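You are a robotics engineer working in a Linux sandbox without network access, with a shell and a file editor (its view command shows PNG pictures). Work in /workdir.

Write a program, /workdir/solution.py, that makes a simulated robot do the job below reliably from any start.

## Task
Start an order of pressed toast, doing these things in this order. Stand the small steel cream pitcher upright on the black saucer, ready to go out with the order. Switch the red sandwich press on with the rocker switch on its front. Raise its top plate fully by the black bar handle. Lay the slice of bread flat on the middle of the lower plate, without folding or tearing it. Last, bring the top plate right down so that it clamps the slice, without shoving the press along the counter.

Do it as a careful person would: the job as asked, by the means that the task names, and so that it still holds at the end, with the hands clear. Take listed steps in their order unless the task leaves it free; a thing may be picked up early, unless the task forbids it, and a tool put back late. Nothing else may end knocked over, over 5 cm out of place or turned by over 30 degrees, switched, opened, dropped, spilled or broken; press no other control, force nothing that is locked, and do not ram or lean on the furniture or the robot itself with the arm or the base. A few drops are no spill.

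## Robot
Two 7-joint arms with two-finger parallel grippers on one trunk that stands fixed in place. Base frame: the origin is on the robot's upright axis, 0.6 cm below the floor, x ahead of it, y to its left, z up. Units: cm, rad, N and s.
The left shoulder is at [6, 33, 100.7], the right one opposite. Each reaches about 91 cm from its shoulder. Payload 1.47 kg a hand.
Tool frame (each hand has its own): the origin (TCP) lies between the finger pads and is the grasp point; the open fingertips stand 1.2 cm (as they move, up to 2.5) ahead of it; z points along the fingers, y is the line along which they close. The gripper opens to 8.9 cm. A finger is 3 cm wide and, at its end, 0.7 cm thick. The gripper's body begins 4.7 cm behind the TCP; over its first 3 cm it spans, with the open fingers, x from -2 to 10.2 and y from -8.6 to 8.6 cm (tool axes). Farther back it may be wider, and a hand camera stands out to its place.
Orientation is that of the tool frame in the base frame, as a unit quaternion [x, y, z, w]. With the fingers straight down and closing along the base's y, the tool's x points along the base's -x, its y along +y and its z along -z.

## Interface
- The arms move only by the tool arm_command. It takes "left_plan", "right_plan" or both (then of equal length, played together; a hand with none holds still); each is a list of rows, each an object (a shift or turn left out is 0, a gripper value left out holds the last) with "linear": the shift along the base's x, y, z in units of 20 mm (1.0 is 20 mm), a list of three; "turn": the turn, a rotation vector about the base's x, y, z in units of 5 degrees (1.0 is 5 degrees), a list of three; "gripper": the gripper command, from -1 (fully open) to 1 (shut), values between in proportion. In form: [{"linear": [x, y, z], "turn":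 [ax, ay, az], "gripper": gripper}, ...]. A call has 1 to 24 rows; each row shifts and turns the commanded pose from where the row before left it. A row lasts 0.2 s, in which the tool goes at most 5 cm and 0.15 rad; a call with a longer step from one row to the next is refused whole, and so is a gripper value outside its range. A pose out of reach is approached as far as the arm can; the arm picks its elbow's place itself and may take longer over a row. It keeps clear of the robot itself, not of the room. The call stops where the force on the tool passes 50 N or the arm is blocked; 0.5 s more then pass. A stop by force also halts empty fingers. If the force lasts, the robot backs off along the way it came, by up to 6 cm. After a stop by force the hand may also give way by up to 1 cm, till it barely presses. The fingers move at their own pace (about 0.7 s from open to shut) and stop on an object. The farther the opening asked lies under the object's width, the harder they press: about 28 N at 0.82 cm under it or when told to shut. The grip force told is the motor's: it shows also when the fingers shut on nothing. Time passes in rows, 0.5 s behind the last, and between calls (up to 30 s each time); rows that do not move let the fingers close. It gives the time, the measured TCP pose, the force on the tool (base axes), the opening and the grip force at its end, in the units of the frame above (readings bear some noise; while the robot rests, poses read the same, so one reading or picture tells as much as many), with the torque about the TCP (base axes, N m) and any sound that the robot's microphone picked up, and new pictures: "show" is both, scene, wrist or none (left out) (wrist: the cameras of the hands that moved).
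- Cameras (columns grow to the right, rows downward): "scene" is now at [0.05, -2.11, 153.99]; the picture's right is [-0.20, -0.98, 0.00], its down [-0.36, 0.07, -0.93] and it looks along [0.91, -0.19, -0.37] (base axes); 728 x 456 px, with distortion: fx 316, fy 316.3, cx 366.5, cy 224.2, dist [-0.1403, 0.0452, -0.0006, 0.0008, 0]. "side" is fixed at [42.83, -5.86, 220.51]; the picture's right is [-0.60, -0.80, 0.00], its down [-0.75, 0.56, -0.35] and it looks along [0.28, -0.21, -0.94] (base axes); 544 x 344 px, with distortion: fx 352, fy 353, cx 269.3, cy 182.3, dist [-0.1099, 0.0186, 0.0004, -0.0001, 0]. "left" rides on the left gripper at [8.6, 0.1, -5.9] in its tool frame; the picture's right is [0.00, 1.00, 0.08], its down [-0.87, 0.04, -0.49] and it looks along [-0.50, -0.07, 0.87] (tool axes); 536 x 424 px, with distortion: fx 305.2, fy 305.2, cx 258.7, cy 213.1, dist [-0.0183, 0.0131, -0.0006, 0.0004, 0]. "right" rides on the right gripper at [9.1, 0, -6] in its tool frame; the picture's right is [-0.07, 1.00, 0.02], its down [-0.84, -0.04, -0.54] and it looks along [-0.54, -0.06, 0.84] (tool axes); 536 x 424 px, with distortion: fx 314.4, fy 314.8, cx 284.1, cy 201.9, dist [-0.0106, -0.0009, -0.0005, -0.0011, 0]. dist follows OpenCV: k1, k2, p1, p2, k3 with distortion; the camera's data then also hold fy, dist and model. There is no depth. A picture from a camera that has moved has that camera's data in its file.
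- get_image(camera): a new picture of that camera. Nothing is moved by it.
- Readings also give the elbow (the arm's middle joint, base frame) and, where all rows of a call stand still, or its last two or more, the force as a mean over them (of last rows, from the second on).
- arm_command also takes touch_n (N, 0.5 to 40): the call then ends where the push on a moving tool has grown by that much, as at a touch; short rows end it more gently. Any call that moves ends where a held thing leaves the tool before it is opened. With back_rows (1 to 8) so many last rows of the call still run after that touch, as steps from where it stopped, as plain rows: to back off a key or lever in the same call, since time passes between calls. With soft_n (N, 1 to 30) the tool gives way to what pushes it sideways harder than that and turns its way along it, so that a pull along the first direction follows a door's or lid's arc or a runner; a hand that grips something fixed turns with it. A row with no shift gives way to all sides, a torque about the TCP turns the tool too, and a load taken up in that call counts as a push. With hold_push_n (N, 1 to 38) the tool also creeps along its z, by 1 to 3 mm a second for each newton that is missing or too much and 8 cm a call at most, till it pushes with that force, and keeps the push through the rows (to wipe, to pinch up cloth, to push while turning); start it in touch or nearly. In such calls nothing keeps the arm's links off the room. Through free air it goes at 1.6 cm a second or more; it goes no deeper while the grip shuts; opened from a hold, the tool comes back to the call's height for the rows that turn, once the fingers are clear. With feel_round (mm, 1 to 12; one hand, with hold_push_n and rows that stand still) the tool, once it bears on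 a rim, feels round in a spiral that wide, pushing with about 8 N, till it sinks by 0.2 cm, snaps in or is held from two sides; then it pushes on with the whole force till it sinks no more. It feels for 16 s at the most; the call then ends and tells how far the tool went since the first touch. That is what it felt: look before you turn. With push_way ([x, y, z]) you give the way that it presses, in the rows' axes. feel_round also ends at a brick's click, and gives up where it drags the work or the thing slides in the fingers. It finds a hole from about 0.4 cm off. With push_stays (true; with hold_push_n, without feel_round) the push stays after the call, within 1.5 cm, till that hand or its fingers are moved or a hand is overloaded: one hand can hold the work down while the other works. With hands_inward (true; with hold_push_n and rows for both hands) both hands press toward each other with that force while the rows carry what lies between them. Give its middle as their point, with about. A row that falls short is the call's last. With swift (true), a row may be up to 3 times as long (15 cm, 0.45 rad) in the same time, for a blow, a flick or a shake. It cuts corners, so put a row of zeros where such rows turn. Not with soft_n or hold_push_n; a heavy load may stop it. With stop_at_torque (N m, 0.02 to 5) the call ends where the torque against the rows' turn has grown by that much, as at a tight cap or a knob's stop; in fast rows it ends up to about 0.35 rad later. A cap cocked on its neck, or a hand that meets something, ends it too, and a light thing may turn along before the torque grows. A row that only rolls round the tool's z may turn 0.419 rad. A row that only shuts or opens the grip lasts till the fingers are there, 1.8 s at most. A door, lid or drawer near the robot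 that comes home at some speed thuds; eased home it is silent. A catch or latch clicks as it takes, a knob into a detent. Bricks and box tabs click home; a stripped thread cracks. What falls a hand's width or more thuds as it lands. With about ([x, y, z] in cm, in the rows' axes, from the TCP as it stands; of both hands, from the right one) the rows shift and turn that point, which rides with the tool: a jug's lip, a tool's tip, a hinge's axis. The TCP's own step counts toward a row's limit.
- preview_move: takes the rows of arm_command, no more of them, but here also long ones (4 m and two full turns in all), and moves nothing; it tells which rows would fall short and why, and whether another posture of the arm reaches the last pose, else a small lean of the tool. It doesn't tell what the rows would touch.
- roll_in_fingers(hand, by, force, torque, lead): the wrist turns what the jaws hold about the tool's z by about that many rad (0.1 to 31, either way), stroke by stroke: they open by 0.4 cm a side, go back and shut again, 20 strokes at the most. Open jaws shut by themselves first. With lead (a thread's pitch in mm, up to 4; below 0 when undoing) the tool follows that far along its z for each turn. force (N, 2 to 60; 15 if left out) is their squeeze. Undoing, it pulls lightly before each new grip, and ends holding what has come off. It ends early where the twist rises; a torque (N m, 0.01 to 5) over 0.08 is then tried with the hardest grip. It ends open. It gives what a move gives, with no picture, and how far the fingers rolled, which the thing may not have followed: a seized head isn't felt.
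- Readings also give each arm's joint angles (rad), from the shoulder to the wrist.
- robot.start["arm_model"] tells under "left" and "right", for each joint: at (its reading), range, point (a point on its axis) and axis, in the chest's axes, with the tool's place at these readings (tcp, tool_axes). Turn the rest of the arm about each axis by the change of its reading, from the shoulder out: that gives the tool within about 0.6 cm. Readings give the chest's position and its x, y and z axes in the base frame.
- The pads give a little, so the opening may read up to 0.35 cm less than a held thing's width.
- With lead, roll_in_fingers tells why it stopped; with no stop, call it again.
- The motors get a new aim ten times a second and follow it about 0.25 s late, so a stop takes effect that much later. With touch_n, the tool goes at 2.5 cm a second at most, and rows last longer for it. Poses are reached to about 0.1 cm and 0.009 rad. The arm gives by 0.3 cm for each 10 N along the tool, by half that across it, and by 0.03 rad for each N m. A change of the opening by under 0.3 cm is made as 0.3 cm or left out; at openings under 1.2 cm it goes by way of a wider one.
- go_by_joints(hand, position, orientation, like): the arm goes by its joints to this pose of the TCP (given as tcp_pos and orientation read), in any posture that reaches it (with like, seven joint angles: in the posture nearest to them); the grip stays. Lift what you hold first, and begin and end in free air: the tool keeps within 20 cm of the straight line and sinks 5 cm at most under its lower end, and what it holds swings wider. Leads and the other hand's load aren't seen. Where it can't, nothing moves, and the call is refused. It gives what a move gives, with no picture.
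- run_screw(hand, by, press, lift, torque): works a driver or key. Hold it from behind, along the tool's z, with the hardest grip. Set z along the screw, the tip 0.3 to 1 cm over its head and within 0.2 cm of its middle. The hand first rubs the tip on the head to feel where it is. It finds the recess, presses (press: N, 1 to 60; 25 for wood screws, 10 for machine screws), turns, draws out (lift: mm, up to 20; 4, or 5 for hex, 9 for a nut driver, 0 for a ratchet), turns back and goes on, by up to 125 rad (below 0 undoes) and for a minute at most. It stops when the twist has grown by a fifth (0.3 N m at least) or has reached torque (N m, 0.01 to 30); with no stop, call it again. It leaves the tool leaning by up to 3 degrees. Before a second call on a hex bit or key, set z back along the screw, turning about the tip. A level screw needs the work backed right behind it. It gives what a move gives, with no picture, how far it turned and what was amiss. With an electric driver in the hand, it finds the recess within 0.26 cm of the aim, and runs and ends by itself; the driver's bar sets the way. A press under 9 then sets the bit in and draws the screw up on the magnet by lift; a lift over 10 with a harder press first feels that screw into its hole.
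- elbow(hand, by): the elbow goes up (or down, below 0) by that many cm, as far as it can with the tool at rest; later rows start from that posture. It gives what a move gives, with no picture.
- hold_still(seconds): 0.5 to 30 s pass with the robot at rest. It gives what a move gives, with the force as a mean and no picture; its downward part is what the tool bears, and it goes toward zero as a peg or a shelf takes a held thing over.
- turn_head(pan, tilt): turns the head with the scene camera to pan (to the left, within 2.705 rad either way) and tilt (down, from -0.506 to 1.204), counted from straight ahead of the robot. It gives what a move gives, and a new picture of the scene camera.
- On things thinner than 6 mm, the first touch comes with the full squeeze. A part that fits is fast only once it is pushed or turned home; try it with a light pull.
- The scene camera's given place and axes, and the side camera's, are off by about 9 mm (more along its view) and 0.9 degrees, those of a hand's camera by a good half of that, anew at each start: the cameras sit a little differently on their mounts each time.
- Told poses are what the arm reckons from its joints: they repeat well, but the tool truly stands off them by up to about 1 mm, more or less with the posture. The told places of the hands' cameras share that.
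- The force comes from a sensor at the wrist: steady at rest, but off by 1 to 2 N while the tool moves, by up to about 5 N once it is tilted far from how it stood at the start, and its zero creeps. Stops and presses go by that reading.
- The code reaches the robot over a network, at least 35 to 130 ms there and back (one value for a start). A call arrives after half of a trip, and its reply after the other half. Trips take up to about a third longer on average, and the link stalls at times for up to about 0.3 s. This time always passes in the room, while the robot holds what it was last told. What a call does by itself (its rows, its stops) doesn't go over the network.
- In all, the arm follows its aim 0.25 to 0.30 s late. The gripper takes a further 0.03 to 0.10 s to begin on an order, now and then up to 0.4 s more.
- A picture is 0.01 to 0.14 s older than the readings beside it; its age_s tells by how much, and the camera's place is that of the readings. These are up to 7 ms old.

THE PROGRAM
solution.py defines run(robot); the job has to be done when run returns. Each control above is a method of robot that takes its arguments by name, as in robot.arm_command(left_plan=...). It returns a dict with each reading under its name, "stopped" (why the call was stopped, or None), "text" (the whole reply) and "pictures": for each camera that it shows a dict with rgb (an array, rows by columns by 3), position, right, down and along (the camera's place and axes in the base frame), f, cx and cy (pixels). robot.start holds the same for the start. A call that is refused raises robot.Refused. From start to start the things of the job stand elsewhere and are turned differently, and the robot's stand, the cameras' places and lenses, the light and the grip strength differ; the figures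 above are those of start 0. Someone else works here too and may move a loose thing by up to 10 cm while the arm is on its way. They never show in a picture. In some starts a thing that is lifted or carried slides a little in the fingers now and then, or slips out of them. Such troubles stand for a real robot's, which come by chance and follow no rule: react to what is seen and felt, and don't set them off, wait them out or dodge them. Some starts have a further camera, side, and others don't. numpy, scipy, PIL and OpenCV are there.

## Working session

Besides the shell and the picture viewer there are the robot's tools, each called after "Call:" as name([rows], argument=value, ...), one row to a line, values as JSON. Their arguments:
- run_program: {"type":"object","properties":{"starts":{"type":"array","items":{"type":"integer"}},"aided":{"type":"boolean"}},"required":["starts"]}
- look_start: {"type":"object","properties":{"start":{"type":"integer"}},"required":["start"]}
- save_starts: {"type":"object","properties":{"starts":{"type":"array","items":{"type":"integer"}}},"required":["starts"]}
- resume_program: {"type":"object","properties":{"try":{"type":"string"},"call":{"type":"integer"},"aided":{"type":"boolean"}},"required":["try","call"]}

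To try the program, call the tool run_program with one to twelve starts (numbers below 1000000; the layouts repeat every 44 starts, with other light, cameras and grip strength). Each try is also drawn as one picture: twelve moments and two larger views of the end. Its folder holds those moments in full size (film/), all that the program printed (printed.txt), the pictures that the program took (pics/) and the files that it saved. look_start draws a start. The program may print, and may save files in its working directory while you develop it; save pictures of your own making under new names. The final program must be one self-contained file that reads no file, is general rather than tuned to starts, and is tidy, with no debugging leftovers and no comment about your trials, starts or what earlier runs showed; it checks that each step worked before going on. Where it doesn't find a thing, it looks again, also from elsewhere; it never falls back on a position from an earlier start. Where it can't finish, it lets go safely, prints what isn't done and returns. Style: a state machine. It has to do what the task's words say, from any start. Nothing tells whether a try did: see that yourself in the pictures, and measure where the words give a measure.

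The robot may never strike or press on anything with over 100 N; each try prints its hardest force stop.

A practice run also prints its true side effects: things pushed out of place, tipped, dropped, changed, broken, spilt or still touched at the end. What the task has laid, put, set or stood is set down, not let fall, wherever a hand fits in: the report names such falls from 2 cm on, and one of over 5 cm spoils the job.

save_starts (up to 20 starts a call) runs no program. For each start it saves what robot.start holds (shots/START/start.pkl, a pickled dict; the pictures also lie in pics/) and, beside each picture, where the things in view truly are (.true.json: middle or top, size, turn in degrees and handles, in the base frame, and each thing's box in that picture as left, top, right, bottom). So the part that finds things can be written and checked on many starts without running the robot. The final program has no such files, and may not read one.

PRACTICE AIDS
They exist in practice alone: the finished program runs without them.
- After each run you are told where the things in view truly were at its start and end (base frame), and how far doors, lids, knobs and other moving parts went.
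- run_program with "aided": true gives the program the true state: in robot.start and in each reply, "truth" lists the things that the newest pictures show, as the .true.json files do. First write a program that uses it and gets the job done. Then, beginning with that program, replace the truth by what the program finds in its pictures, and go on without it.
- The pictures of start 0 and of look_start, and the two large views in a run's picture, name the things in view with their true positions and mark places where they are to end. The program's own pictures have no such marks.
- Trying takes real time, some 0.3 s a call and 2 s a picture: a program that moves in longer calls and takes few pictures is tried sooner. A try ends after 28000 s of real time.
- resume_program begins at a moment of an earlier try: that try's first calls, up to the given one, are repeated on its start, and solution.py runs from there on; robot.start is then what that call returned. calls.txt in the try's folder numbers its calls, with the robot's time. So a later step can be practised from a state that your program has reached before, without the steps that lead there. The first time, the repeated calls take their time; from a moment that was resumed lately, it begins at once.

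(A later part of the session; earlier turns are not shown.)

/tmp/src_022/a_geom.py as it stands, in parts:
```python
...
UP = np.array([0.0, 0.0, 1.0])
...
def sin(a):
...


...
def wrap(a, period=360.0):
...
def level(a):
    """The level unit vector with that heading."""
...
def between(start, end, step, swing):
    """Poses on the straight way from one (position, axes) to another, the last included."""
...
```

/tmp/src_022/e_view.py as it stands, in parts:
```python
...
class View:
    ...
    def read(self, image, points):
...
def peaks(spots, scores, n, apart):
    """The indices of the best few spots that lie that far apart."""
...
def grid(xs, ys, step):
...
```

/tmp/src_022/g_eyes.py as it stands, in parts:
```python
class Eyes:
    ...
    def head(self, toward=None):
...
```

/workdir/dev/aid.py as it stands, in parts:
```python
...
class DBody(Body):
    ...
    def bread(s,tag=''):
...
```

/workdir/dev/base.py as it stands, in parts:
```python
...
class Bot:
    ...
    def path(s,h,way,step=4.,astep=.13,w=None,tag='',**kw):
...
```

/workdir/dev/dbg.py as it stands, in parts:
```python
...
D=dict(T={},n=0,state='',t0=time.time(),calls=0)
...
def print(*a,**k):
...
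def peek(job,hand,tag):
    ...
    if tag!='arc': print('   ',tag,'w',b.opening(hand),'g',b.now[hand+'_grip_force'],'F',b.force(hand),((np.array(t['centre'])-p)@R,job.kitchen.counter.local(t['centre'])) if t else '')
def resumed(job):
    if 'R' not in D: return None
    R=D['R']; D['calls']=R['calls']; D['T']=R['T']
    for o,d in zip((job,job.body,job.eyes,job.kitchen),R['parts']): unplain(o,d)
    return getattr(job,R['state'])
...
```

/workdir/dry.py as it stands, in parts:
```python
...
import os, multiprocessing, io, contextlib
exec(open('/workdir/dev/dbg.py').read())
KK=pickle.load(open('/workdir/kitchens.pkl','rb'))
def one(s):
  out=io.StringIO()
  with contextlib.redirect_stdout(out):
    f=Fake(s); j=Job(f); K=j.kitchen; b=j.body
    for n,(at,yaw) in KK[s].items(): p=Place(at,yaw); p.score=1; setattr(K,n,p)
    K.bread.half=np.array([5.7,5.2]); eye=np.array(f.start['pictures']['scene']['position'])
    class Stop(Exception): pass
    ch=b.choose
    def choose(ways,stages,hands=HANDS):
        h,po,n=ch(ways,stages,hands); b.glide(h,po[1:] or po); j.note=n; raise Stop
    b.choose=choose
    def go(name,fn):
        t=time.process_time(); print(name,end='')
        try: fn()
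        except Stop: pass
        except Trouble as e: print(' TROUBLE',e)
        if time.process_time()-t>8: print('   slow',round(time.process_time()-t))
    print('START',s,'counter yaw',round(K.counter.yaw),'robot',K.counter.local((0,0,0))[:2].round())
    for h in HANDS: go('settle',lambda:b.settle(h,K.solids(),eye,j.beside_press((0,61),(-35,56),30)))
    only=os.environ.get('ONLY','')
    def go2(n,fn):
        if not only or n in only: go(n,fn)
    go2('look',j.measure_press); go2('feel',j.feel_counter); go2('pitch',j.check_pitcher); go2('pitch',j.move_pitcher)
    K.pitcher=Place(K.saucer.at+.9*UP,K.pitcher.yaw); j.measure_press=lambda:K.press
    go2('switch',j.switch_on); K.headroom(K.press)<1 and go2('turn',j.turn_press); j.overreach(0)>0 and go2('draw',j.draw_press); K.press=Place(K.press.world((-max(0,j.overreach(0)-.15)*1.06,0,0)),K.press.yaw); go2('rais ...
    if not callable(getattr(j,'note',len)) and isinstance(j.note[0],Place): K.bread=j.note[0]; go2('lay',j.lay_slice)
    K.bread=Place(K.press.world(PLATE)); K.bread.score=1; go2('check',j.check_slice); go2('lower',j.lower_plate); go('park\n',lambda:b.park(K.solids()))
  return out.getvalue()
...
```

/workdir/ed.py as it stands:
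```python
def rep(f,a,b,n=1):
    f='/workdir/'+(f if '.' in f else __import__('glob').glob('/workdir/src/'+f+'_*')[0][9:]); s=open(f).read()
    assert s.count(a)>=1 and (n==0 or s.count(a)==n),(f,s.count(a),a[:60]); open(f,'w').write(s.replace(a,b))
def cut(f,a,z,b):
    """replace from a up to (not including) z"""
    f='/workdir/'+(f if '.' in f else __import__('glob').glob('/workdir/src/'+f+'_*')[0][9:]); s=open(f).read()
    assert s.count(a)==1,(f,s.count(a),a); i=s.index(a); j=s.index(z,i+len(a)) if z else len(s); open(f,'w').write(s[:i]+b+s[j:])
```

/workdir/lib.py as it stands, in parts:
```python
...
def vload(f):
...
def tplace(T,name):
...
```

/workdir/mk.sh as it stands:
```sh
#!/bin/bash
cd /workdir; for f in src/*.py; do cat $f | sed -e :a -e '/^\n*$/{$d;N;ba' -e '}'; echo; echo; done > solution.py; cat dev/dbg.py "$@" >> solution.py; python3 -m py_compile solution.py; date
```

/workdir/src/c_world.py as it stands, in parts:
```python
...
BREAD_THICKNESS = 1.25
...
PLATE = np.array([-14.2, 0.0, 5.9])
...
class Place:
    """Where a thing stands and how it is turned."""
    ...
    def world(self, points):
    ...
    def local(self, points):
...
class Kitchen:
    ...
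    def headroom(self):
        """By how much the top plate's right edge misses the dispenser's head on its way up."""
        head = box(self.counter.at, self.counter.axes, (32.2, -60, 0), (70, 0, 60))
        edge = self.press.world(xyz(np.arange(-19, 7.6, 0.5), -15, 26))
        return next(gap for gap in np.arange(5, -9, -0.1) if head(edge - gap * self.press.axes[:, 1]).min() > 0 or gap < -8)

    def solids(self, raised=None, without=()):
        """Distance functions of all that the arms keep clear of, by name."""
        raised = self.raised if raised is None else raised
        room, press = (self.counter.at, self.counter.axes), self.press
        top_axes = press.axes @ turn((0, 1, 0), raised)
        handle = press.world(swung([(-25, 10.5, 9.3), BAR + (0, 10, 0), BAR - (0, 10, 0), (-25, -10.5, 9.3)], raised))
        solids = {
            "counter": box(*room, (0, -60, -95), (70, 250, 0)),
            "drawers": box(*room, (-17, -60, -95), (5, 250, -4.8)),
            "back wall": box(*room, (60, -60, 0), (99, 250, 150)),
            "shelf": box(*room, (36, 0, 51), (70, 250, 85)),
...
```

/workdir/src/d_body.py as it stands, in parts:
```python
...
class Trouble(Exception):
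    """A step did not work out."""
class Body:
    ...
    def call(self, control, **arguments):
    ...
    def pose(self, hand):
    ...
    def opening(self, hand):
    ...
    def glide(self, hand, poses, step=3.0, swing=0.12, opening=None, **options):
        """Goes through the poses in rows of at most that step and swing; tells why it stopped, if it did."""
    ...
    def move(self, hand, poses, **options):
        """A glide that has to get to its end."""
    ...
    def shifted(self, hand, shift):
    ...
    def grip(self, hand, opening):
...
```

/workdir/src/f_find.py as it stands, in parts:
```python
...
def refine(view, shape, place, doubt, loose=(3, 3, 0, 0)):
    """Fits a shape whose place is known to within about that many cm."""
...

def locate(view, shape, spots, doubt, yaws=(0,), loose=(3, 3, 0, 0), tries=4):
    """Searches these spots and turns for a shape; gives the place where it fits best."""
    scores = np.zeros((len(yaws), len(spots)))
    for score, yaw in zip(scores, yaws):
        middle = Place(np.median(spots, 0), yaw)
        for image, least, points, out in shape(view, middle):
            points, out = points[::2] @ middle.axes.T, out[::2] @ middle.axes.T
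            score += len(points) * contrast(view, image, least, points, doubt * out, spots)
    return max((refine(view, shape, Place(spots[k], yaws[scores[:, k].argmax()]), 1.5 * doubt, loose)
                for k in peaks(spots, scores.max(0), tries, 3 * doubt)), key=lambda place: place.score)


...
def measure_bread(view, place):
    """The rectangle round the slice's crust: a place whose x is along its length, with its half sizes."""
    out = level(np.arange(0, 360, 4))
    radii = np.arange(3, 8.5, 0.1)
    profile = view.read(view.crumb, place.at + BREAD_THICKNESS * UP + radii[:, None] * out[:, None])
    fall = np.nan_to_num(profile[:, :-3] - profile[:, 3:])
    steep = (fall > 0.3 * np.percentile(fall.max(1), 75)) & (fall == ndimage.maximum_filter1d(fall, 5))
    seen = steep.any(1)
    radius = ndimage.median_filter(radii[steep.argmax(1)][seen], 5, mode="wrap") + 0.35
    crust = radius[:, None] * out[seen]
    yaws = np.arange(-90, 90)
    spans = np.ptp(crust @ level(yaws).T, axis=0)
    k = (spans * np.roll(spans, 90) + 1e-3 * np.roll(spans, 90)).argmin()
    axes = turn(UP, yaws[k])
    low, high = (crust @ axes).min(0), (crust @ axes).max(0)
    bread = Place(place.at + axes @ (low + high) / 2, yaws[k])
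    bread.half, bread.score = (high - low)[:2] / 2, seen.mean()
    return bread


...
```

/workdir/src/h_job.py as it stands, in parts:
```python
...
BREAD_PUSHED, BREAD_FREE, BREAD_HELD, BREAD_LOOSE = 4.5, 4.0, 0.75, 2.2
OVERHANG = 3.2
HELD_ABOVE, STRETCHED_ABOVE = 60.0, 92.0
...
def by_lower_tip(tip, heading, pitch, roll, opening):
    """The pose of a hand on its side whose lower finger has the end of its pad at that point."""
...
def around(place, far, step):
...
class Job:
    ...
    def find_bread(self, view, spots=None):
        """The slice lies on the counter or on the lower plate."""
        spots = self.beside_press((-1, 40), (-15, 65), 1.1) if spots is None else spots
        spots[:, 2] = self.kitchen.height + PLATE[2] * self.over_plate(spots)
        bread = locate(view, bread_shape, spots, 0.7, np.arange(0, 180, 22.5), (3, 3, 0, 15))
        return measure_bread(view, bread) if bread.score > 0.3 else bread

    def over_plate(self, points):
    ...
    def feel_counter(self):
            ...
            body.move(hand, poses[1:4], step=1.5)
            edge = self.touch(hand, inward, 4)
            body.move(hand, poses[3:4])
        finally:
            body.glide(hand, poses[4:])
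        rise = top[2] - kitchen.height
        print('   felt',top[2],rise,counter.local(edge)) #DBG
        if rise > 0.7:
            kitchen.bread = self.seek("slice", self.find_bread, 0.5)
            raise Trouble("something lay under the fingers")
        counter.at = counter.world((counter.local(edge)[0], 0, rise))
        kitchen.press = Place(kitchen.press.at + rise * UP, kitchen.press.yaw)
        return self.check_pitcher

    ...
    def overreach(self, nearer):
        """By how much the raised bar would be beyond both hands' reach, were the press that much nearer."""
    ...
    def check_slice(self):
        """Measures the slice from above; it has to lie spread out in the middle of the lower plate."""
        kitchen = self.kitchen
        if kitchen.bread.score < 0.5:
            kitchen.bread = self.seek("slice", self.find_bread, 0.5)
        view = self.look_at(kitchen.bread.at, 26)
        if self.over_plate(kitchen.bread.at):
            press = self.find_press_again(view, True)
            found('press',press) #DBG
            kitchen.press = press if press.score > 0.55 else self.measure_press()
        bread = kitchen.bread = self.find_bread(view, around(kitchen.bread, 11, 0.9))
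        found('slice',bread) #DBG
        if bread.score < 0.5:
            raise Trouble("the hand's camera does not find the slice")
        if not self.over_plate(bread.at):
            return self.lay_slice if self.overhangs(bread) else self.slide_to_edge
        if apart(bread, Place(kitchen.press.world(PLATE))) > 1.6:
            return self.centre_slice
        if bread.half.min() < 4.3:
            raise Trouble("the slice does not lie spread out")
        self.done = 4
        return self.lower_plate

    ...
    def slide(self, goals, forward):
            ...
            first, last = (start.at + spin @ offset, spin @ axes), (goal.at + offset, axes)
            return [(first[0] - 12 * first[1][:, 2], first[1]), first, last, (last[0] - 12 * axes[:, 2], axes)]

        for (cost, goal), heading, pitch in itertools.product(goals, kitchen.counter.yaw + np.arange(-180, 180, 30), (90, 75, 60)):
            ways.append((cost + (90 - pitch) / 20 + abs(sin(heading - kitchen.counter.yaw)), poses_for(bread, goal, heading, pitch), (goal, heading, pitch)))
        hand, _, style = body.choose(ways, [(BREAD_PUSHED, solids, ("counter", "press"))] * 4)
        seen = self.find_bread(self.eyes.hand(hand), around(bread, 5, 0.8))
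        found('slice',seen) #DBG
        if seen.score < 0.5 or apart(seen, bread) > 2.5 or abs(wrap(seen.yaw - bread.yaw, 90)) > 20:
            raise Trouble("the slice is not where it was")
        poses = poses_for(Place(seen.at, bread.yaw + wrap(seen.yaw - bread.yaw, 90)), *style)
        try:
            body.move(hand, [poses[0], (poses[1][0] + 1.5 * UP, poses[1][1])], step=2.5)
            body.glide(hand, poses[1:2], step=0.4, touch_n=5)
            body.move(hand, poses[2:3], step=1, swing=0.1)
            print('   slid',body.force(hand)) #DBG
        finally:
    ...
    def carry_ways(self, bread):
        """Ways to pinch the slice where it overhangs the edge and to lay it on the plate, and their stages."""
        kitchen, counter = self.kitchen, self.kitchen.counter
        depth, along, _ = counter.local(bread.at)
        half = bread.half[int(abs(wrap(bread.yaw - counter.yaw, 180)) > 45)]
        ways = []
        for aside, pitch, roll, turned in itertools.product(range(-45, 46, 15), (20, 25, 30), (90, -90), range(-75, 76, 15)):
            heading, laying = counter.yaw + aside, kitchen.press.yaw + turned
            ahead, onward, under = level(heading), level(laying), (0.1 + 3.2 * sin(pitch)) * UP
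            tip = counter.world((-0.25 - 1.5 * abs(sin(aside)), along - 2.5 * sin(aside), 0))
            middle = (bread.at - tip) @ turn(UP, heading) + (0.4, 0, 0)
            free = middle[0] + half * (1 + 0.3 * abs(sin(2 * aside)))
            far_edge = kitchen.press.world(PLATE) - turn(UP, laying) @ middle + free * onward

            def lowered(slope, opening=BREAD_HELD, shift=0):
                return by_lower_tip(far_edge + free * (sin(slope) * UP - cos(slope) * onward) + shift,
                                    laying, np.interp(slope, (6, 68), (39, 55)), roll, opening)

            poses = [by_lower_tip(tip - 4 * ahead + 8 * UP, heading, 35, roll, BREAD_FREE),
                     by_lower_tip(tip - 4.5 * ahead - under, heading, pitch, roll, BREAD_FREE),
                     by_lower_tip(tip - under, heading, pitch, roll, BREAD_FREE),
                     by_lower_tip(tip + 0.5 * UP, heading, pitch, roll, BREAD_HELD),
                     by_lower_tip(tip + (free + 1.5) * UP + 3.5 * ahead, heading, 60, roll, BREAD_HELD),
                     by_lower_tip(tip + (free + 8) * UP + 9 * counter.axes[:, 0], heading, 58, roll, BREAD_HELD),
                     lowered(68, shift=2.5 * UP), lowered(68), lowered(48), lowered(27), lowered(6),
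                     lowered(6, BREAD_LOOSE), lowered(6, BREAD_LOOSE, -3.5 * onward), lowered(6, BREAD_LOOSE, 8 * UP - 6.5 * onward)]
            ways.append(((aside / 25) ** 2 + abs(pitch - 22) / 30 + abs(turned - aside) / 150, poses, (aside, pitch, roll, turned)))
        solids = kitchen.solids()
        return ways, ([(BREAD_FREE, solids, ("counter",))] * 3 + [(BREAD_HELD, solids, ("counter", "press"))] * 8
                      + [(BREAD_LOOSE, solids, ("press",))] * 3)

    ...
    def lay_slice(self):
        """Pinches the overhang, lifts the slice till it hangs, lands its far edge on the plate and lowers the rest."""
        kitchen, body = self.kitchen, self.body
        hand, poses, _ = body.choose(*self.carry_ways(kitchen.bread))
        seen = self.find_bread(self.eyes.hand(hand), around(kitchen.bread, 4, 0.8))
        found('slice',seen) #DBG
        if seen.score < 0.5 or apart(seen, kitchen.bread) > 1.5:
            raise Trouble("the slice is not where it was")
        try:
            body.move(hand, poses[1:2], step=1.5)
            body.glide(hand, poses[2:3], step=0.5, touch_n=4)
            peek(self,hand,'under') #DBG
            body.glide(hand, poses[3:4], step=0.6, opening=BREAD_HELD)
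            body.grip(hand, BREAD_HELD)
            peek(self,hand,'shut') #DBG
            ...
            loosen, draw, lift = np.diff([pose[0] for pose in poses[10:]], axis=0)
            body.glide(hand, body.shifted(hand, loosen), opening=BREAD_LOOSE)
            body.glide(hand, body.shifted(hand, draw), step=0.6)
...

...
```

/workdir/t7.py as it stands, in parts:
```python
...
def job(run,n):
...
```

View /workdir/pics/m.png

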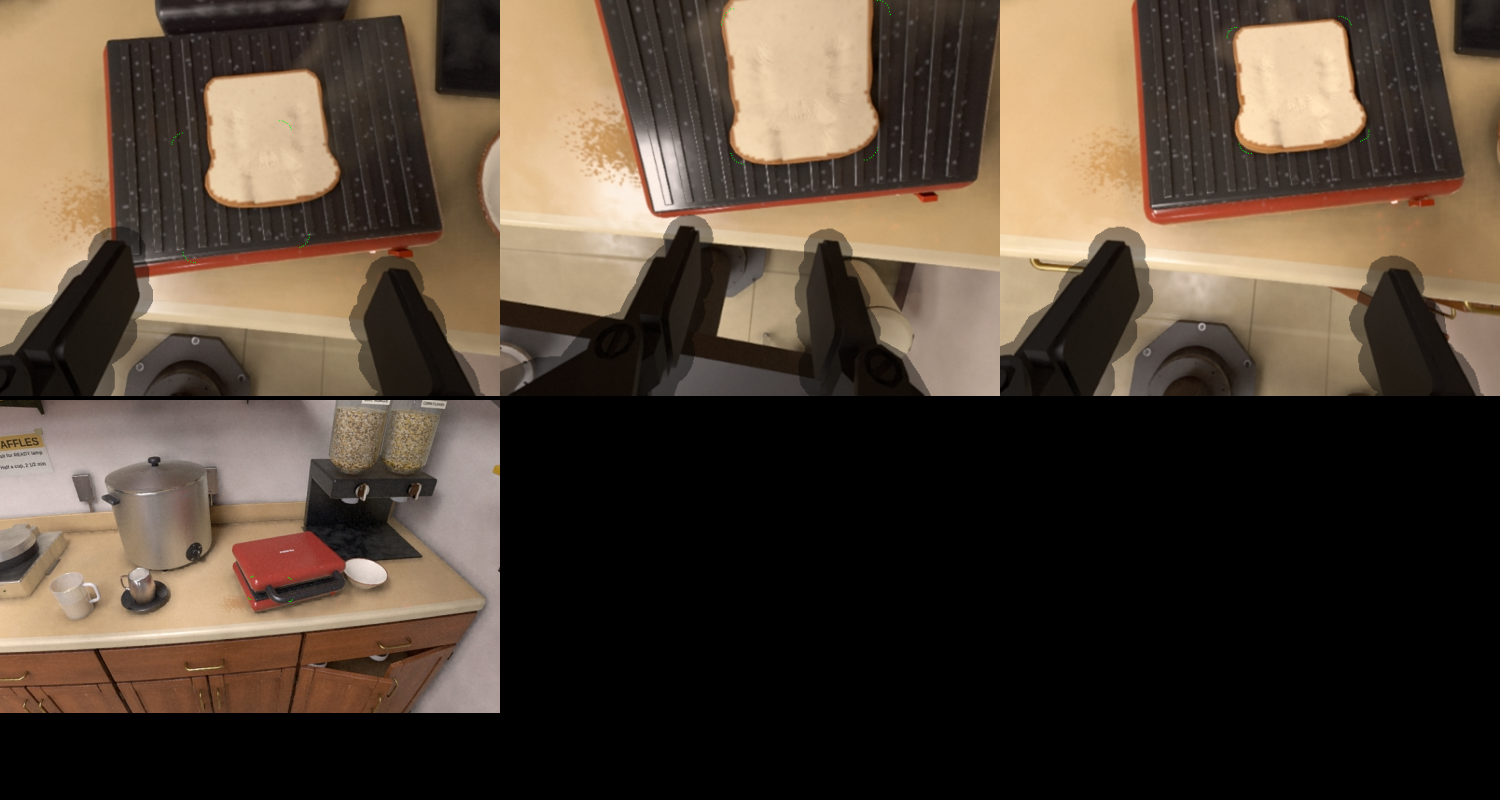

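```bash
cd /workdir && export OMP_NUM_THREADS=1 OPENBLAS_NUM_THREADS=1 && cat > /tmp/e.py <<'E'
import sys; sys.path.insert(0,'/workdir')
from ed import *
rep('f','''def locate(view, shape, spots, doubt, yaws=(0,), loose=(3, 3, 0, 0), tries=4):
    """Searches these spots and turns for a shape; gives the place where it fits best."""''','''def candidates(view, shape, spots, doubt, yaws=(0,), loose=(3, 3, 0, 0), tries=4):
    """Searches these spots and turns for a shape; gives the few places where it fits best."""''')
rep('f','''    return max((refine(view, shape, Place(spots[k], yaws[scores[:, k].argmax()]), 1.5 * doubt, loose)
                for k in peaks(spots, scores.max(0), tries, 3 * doubt)), key=lambda place: place.score)
''','''    return [refine(view, shape, Place(spots[k], yaws[scores[:, k].argmax()]), 1.5 * doubt, loose)
            for k in peaks(spots, scores.max(0), tries, 3 * doubt)]


def locate(*search):
    return max(candidates(*search), key=lambda place: place.score)
''')
rep('f','''with its half sizes."""
    out = level''','''with its half sizes.
    It scores by how much of the crust shows, and by how evenly pale the crumb is inside it."""
    out = level''')
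rep('f','''    seen = steep.any(1)
''','''    seen = steep.any(1)
    if seen.mean() < 0.3:
        return Place(place.at)
''')
rep('f','''    bread.half, bread.score = (high - low)[:2] / 2, seen.mean()
    return bread
''','''    inside = np.nan_to_num(view.read(view.pale, bread.world(grid((-3.5, 3.6), (-3, 3.1), 0.5) + BREAD_THICKNESS * UP)))
    rim = np.nan_to_num(view.read(view.pale, place.at + crust + BREAD_THICKNESS * UP))
    bread.half = (high - low)[:2] / 2
    bread.score = seen.mean() * np.mean(inside > max(np.percentile(inside, 85) - 0.45, np.median(rim) + 0.2))
    return bread
''')
rep('h','''        bread = locate(view, bread_shape, spots, 0.7, np.arange(0, 180, 22.5), (3, 3, 0, 15))
        return measure_bread(view, bread) if bread.score > 0.3 else bread
''','''        places = candidates(view, bread_shape, spots, 0.7, np.arange(0, 180, 22.5), (3, 3, 0, 15))
        return max((measure_bread(view, measure_bread(view, place)) if place.score > 0.25 else place for place in places),
                   key=lambda place: place.score)
''')
E
python3 /tmp/e.py; cat > t12.py <<'E'
from t7 import *
import multiprocessing
j,f=job('022_start16',147)
def one(f):
    v=vload(f); j.kitchen=v.K; t=tplace(v.p['truth'],'slice')
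    if not v.K.counter or not t: return None
    if 'scene' in f:
        if 'align' in f or 'lowered' in f: return None
        b=j.find_bread(v)
    else: b=j.find_bread(v,around(t,11,.9))
    return v.tag,b.score,np.linalg.norm((b.at-t.at)[:2]),b.half,wrap(b.yaw-t.yaw,90)
fs=sorted(sum((glob.glob('runs/%s*/v*%s*'%(r,k)) for r in sys.argv[1:] for k in('check_slice','slide_to','lay_slice','centre_sl','raised_scene')),[]))
with multiprocessing.Pool(2) as p: R=[r for r in p.map(one,fs) if r]
for k in ('scene','check_slice','slide_to','lay_slice'):
    a=np.array([(r[1],r[2],abs(r[4])) for r in R if k in r[0]]); print(k,len(a),np.percentile(a,[0,10,50,90,100],axis=0).T.round(2).tolist())
for r in R:
    if r[2]>(1.5 if 'scene' in r[0] else .8) or r[1]<.65: print(r[0],round(r[1],2),round(r[2],1),r[3])
E
python3 t12.py 019 022
```

```text
scene 58 [[0.55, 0.89, 0.97, 1.0, 1.0], [0.21, 0.26, 0.38, 0.74, 34.33], [0.05, 0.3, 1.8, 5.8, 32.12]]
check_slice 30 [[0.91, 1.0, 1.0, 1.0, 1.0], [0.03, 0.08, 0.21, 0.32, 0.56], [0.0, 0.05, 0.34, 0.88, 1.92]]
slide_to 26 [[0.78, 0.99, 1.0, 1.0, 1.0], [0.07, 0.1, 0.2, 0.33, 2.42], [0.05, 0.14, 0.98, 2.63, 43.5]]
lay_slice 14 [[0.85, 0.87, 0.94, 0.98, 0.98], [0.13, 0.14, 0.24, 0.44, 0.58], [0.0, 0.33, 1.23, 2.72, 4.55]]
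019:5/v30_slide_to_edge_right 0.78 2.4 [6.6  5.33]
022:6/v20_check_raised_scene 0.55 24.9 [6.3  6.19]
022:6/v21_check_raised_scene 0.7 33.2 [5.93 5.06]
022:6/v22_check_raised_scene 0.7 34.3 [6.02 5.21]
022:6/v23_check_raised_scene 0.62 23.2 [6.56 6.11]
```

```bash
cd /workdir && sed -n '112,122p;127,136p' runs/022_start0/calls.txt | cut -c1-200; grep -n "left the tool" runs/0*/log.txt | tr -s ' ' | cut -c6-70
```

```text
112 214.2 s arm_command
113 215.8 s go_by_joints
114 217.4 s go_by_joints
115 217.4 s get_image
116 219.8 s arm_command
117 222.2 s arm_command
118 223.4 s arm_command
119 224.7 s arm_command
120 224.7 s get_image
121 225.5 s arm_command
122 227.3 s arm_command
127 237.4 s arm_command
128 239.8 s go_by_joints
129 239.8 s get_image
130 242.0 s arm_command
131 244.4 s arm_command
132 245.6 s arm_command
133 246.3 s arm_command
134 246.4 s get_image
135 249.5 s arm_command
136 249.6 s get_image
012_start18/log.txt:78: stopped: stopped in row 5 (right hand): t
012_start18/log.txt:79:lay_slice: stopped in row 5 (right hand): 
015_start0/log.txt:16: stopped: stopped in row 4 (right hand): th
019_start5/log.txt:32: stopped: stopped in row 8 (right hand): th
019_start5/log.txt:33:move_pitcher: stopped in row 8 (right hand)
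019_start5/log.txt:145: stopped: stopped in row 3 (right hand): t
022_start0/log.txt:98: stopped: stopped in row 1 (right hand): th
022_start57/log.txt:121: stopped: stopped in row 13 (right hand):
022_start57/log.txt:125: stopped: stopped (right hand): the held 
022_start57/log.txt:127:check_lowered: stopped (right hand): the 
022_start57/log.txt:129: stopped: stopped (right hand): the held 
022_start57/log.txt:131:check_lowered: stopped (right hand): the 
022_start6/log.txt:95: stopped: stopped in row 9 (right hand): th
```

```bash
cd /workdir && export OMP_NUM_THREADS=1 OPENBLAS_NUM_THREADS=1 && cat > /tmp/e.py <<'E'
import sys; sys.path.insert(0,'/workdir')
from ed import *
rep('h','''            ahead, onward, under = level(heading), level(laying), (0.1 + 3.2 * sin(pitch)) * UP
''','''            ahead, onward = level(heading), level(laying)
            under, scooped = (0.1 + 3.2 * sin(pitch)) * UP, 5.6 * sin(pitch) * (UP + 0.2 * ahead)
''')
rep('h','''                     by_lower_tip(tip + 0.5 * UP, heading, pitch, roll, BREAD_HELD),
''','''                     by_lower_tip(tip + scooped, heading, pitch, roll, BREAD_FREE),
                     by_lower_tip(tip + scooped, heading, pitch, roll, BREAD_HELD),
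''')
rep('h','[(BREAD_FREE, solids, ("counter",))] * 3 +','[(BREAD_FREE, solids, ("counter",))] * 4 +')
rep('h','abs(pitch - 22) / 30 + abs(turned','(pitch - 20) / 12 + abs(turned')
rep('h','''        """Pinches the overhang, lifts the slice till it hangs, lands its far edge on the plate and lowers the rest."""''',
'''        """Scoops the overhang up till it lies flat on the lower finger and pinches it, lifts the slice
        till it hangs, lands its far edge on the plate and lowers the rest."""''')
cut('h','            body.glide(hand, poses[3:4], step=0.6, opening=BREAD_HELD)','            body.glide(hand, body.shifted(hand, loosen)','''            body.move(hand, [(poses[2][0] + 2 * UP, poses[2][1]), poses[3]], step=0.6)
            body.glide(hand, poses[4:5], opening=BREAD_LOOSE)
            body.grip(hand, BREAD_HELD)
            body.grip(hand, BREAD_HELD)
            peek(self,hand,'shut') #DBG
            if body.now[hand + "_grip_force"] < 0.3:
                raise Trouble("the fingers missed the slice")
            extra(self,hand,poses) #DBG
            body.move(hand, poses[5:6], step=1, swing=0.08)
            peek(self,hand,'up') #DBG
            body.move(hand, poses[6:8], step=2)
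            kitchen.bread.at = kitchen.press.world(PLATE)
            body.move(hand, poses[8:12], step=0.8)
        finally:
            loosen, draw, lift = np.diff([pose[0] for pose in poses[11:]], axis=0)
''')
rep('h','bread.score < 0.5','bread.score < SLICE_SEEN',0)
rep('h','seen.score < 0.5 or','seen.score < SLICE_SEEN or',0)
rep('h','self.find_bread, 0.5)','self.find_bread, SLICE_SEEN)',0)
rep('h','OVERHANG = 3.2','OVERHANG, SLICE_SEEN = 3.2, 0.72')
rep('dev/dbg.py','def resumed(job):','def extra(job,hand,poses): pass\ndef resumed(job):')
rep('dry.py',"K.headroom(K.press)<1 and go2('turn',j.turn_press)","print('headroom',K.headroom().round(1)); K.headroom()<3.5 and go2('turn',j.shift_press)")
cut('c','        return next(gap for gap','\n\n    def solids','''        shifts = np.arange(-9, 9, 0.05)
        return shifts[head(edge - shifts[:, None, None] * self.press.axes[:, 1]).min(1) > 0].max(initial=-9)''')
E
python3 /tmp/e.py; grep -h " shut w" runs/0{19,22}_*/log.txt | cut -c1-30 | tr -s ' ' | tr '\n' ';'; ONLY=turn,slide,lay timeout 570 python3 dry.py 6 13 9 14 7 0 17| tr -s ' ' | grep -v settle | cut -c1-150
```

```text
 shut w 0.84 g 3.0 F [-2.7 ; shut w 0.77 g 3.0 F [-0.5 ; shut w 0.8 g 3.1 F [ 0.2 -; shut w 0.21 g 23.9 F [ 0.1; shut w 0.53 g 6.7 F [ 0.3 ; shut w 0.66 g 4.5 F [ 1.4 ; shut w 1.08 g 0.1 F [-0.6 ; shut w 0.76 g 1.8 F [-0.2 ; shut w 0.84 g 3.2 F [-2.7 ; shut w 0.84 g 3.3 F [-0.4 ; shut w 0.51 g 7.4 F [ 1.7 ; shut w 0.77 g 3.4 F [ 0.3 ; shut w 0.53 g 7.5 F [ 0.2 ; shut w 0.82 g 3.3 F [ 1.6 ;START 6 counter yaw 4 robot [-31. 25.]
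headroom -1.7
turn right 1.99 [(-60, 20, 120)] [-1.14 -0.45 0.87 2.51 1.88 1.07 0.02]
slide right 2.09 [(<[32.49 13.39 90.7 ] 94.2>, (4.180798439089503), 90)] [ 0.97 0.5 -0. 1.1 -0. 1.54 0.79]
 slow 23
lay right 1.51 [(0, 20, -90, 0)] [ 0.59 -0.04 0.93 2.16 -1.05 1.15 0.41]
park
START 13 counter yaw -2 robot [-51. 26.]
headroom -1.4
turn right 0.41 [(-30, 30, 105)] [ 0.53 0.34 -0.96 1.85 1.47 1.18 -0.06]
slide left 2.39 [(<[54.05 13.24 90.8 ] 87.5>, (-2.479341785269458), 90)] [ 0.36 0.3 0. 1.39 -0. 1.45 0.29]
 slow 19
lay right 1.83 [(0, 20, -90, 0)] [ 0.94 0.24 0.15 1.86 -1.2 0.96 0.26]
park
START 9 counter yaw -44 robot [-46. 31.]
headroom 0.6
turn right 1.77 [(-50, 20, -30)] [ 0.13 -0.55 -1.61 2.12 0.75 1.14 -2.48]
slide right 1.9 [(<[ 41.28 -26.45 91.9 ] -43.5>, (-223.53984336720305), 90)] [ 0.49 -0.31 -0.36 2.03 -0.11 1.4 -2.11]
 slow 12
lay right 1.67 [(0, 20, 90, 15)] [ 1.46 0. -0.38 2.3 2.2 -1.35 0.75]
park
START 14 counter yaw 4 robot [-46. 39.]
headroom 2.2
turn right 1.03 [(-40, 20, -30)] [-1.02 0.65 0.83 1.56 0.91 0.96 -2.36]
slide right 2.69 [(<[47.51 5.23 92.1 ] 94.1>, (4.081490122977473), 90)] [ 0.68 0.65 0. 0.82 -0. 1.67 -0.09]
 slow 20
lay right 1.55 [(-15, 20, -90, -15)] [-0.43 -0.24 1.52 2.12 -0.88 0.95 0.25]
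park
START 7 counter yaw -5 robot [-45. 20.]
headroom 2.9
turn right 2.7 [(-60, 20, -45)] [-0.09 0.54 -0.4 1.71 -1.46 -1.15 0.23]
slide left 2.3 [(<[48.19 17.11 92.2 ] 85.0>, (-5.040946045102226), 90)] [ 0.42 0.09 -0.1 1.62 0.01 1.43 0.37]
 slow 16
lay right 2.06 [(15, 20, -90, 0)] [ 0.36 0.16 0.84 1.99 -1.3 0.91 0.23]
park
START 0 counter yaw 3 robot [-56. 64.]
headroom 6.4
slide right 2.82 [(<[ 59.65 -13.62 92. ] 2.7>, (2.7274506120767716), 75)] [ 0.4 0.35 -0.05 1.36 -0.12 1.2 0.53]
 slow 10
lay right 1.69 [(-15, 20, -90, 0)] [ 1.69 -0.44 -0.92 2.38 -1.51 1.03 0.25]
park
START 17 counter yaw -7 robot [-47. 18.]
headroom 9.0
slide left 2.17 [(<[52.16 22.16 92.3 ] 83.0>, (-7.047380178505925), 90)] [ 0.25 0.3 -0.05 1.34 0.01 1.5 0.34]
 slow 17
lay right 2.29 [(15, 20, -90, -15)] [ 1.19 0.33 -0.05 1.71 -1.13 0.85 0.12]
park
```

```bash
cd /workdir && cat > dev/x3.py <<'E'


def extra(j,hand,poses):
    b=j.body; C=j.kitchen.counter
    if j.kitchen.headroom()<4 or j.overreach(0)>-2 or D.get('ex'): return
    D['ex']=1
    def show(tag):
        b.call('get_image',camera=hand); t=D['T'].get('slice of bread'); c=C.local(t['centre'])
        print('   X',tag,b.opening(hand),b.now[hand+'_grip_force'],c,(np.array(t['centre'])-b.pose(hand)[0])@b.pose(hand)[1]); return c
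    c0=show(0); dy=0; P=lambda k,d=(0,0,0):(poses[k][0]+C.axes@(np.array(d)+(0,dy,0)),poses[k][1])
    for nxt in (.4,-.4,.8,-.8,.2,-.2,.6,-.6,0):
        b.glide(hand,between(P(4),P(5),2,1)[:2]+[P(4)],step=1,swing=.08); c=show(dy)
        back=(np.clip(c0[0]-c[0]-.15,-.7,.7),0,0)
        b.glide(hand,[P(4,back)]); b.glide(hand,[P(3,back)],opening=BREAD_FREE); b.glide(hand,[P(2,(0,0,2)),P(2)],step=.6)
        dy=nxt; b.glide(hand,[P(2),P(2,(0,0,2)),P(3)],step=.6); b.glide(hand,[P(4)],opening=BREAD_LOOSE); b.grip(hand,BREAD_HELD); b.grip(hand,BREAD_HELD)
E
./mk.sh dev/x3.py
```

```text
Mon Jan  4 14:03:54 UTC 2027
```

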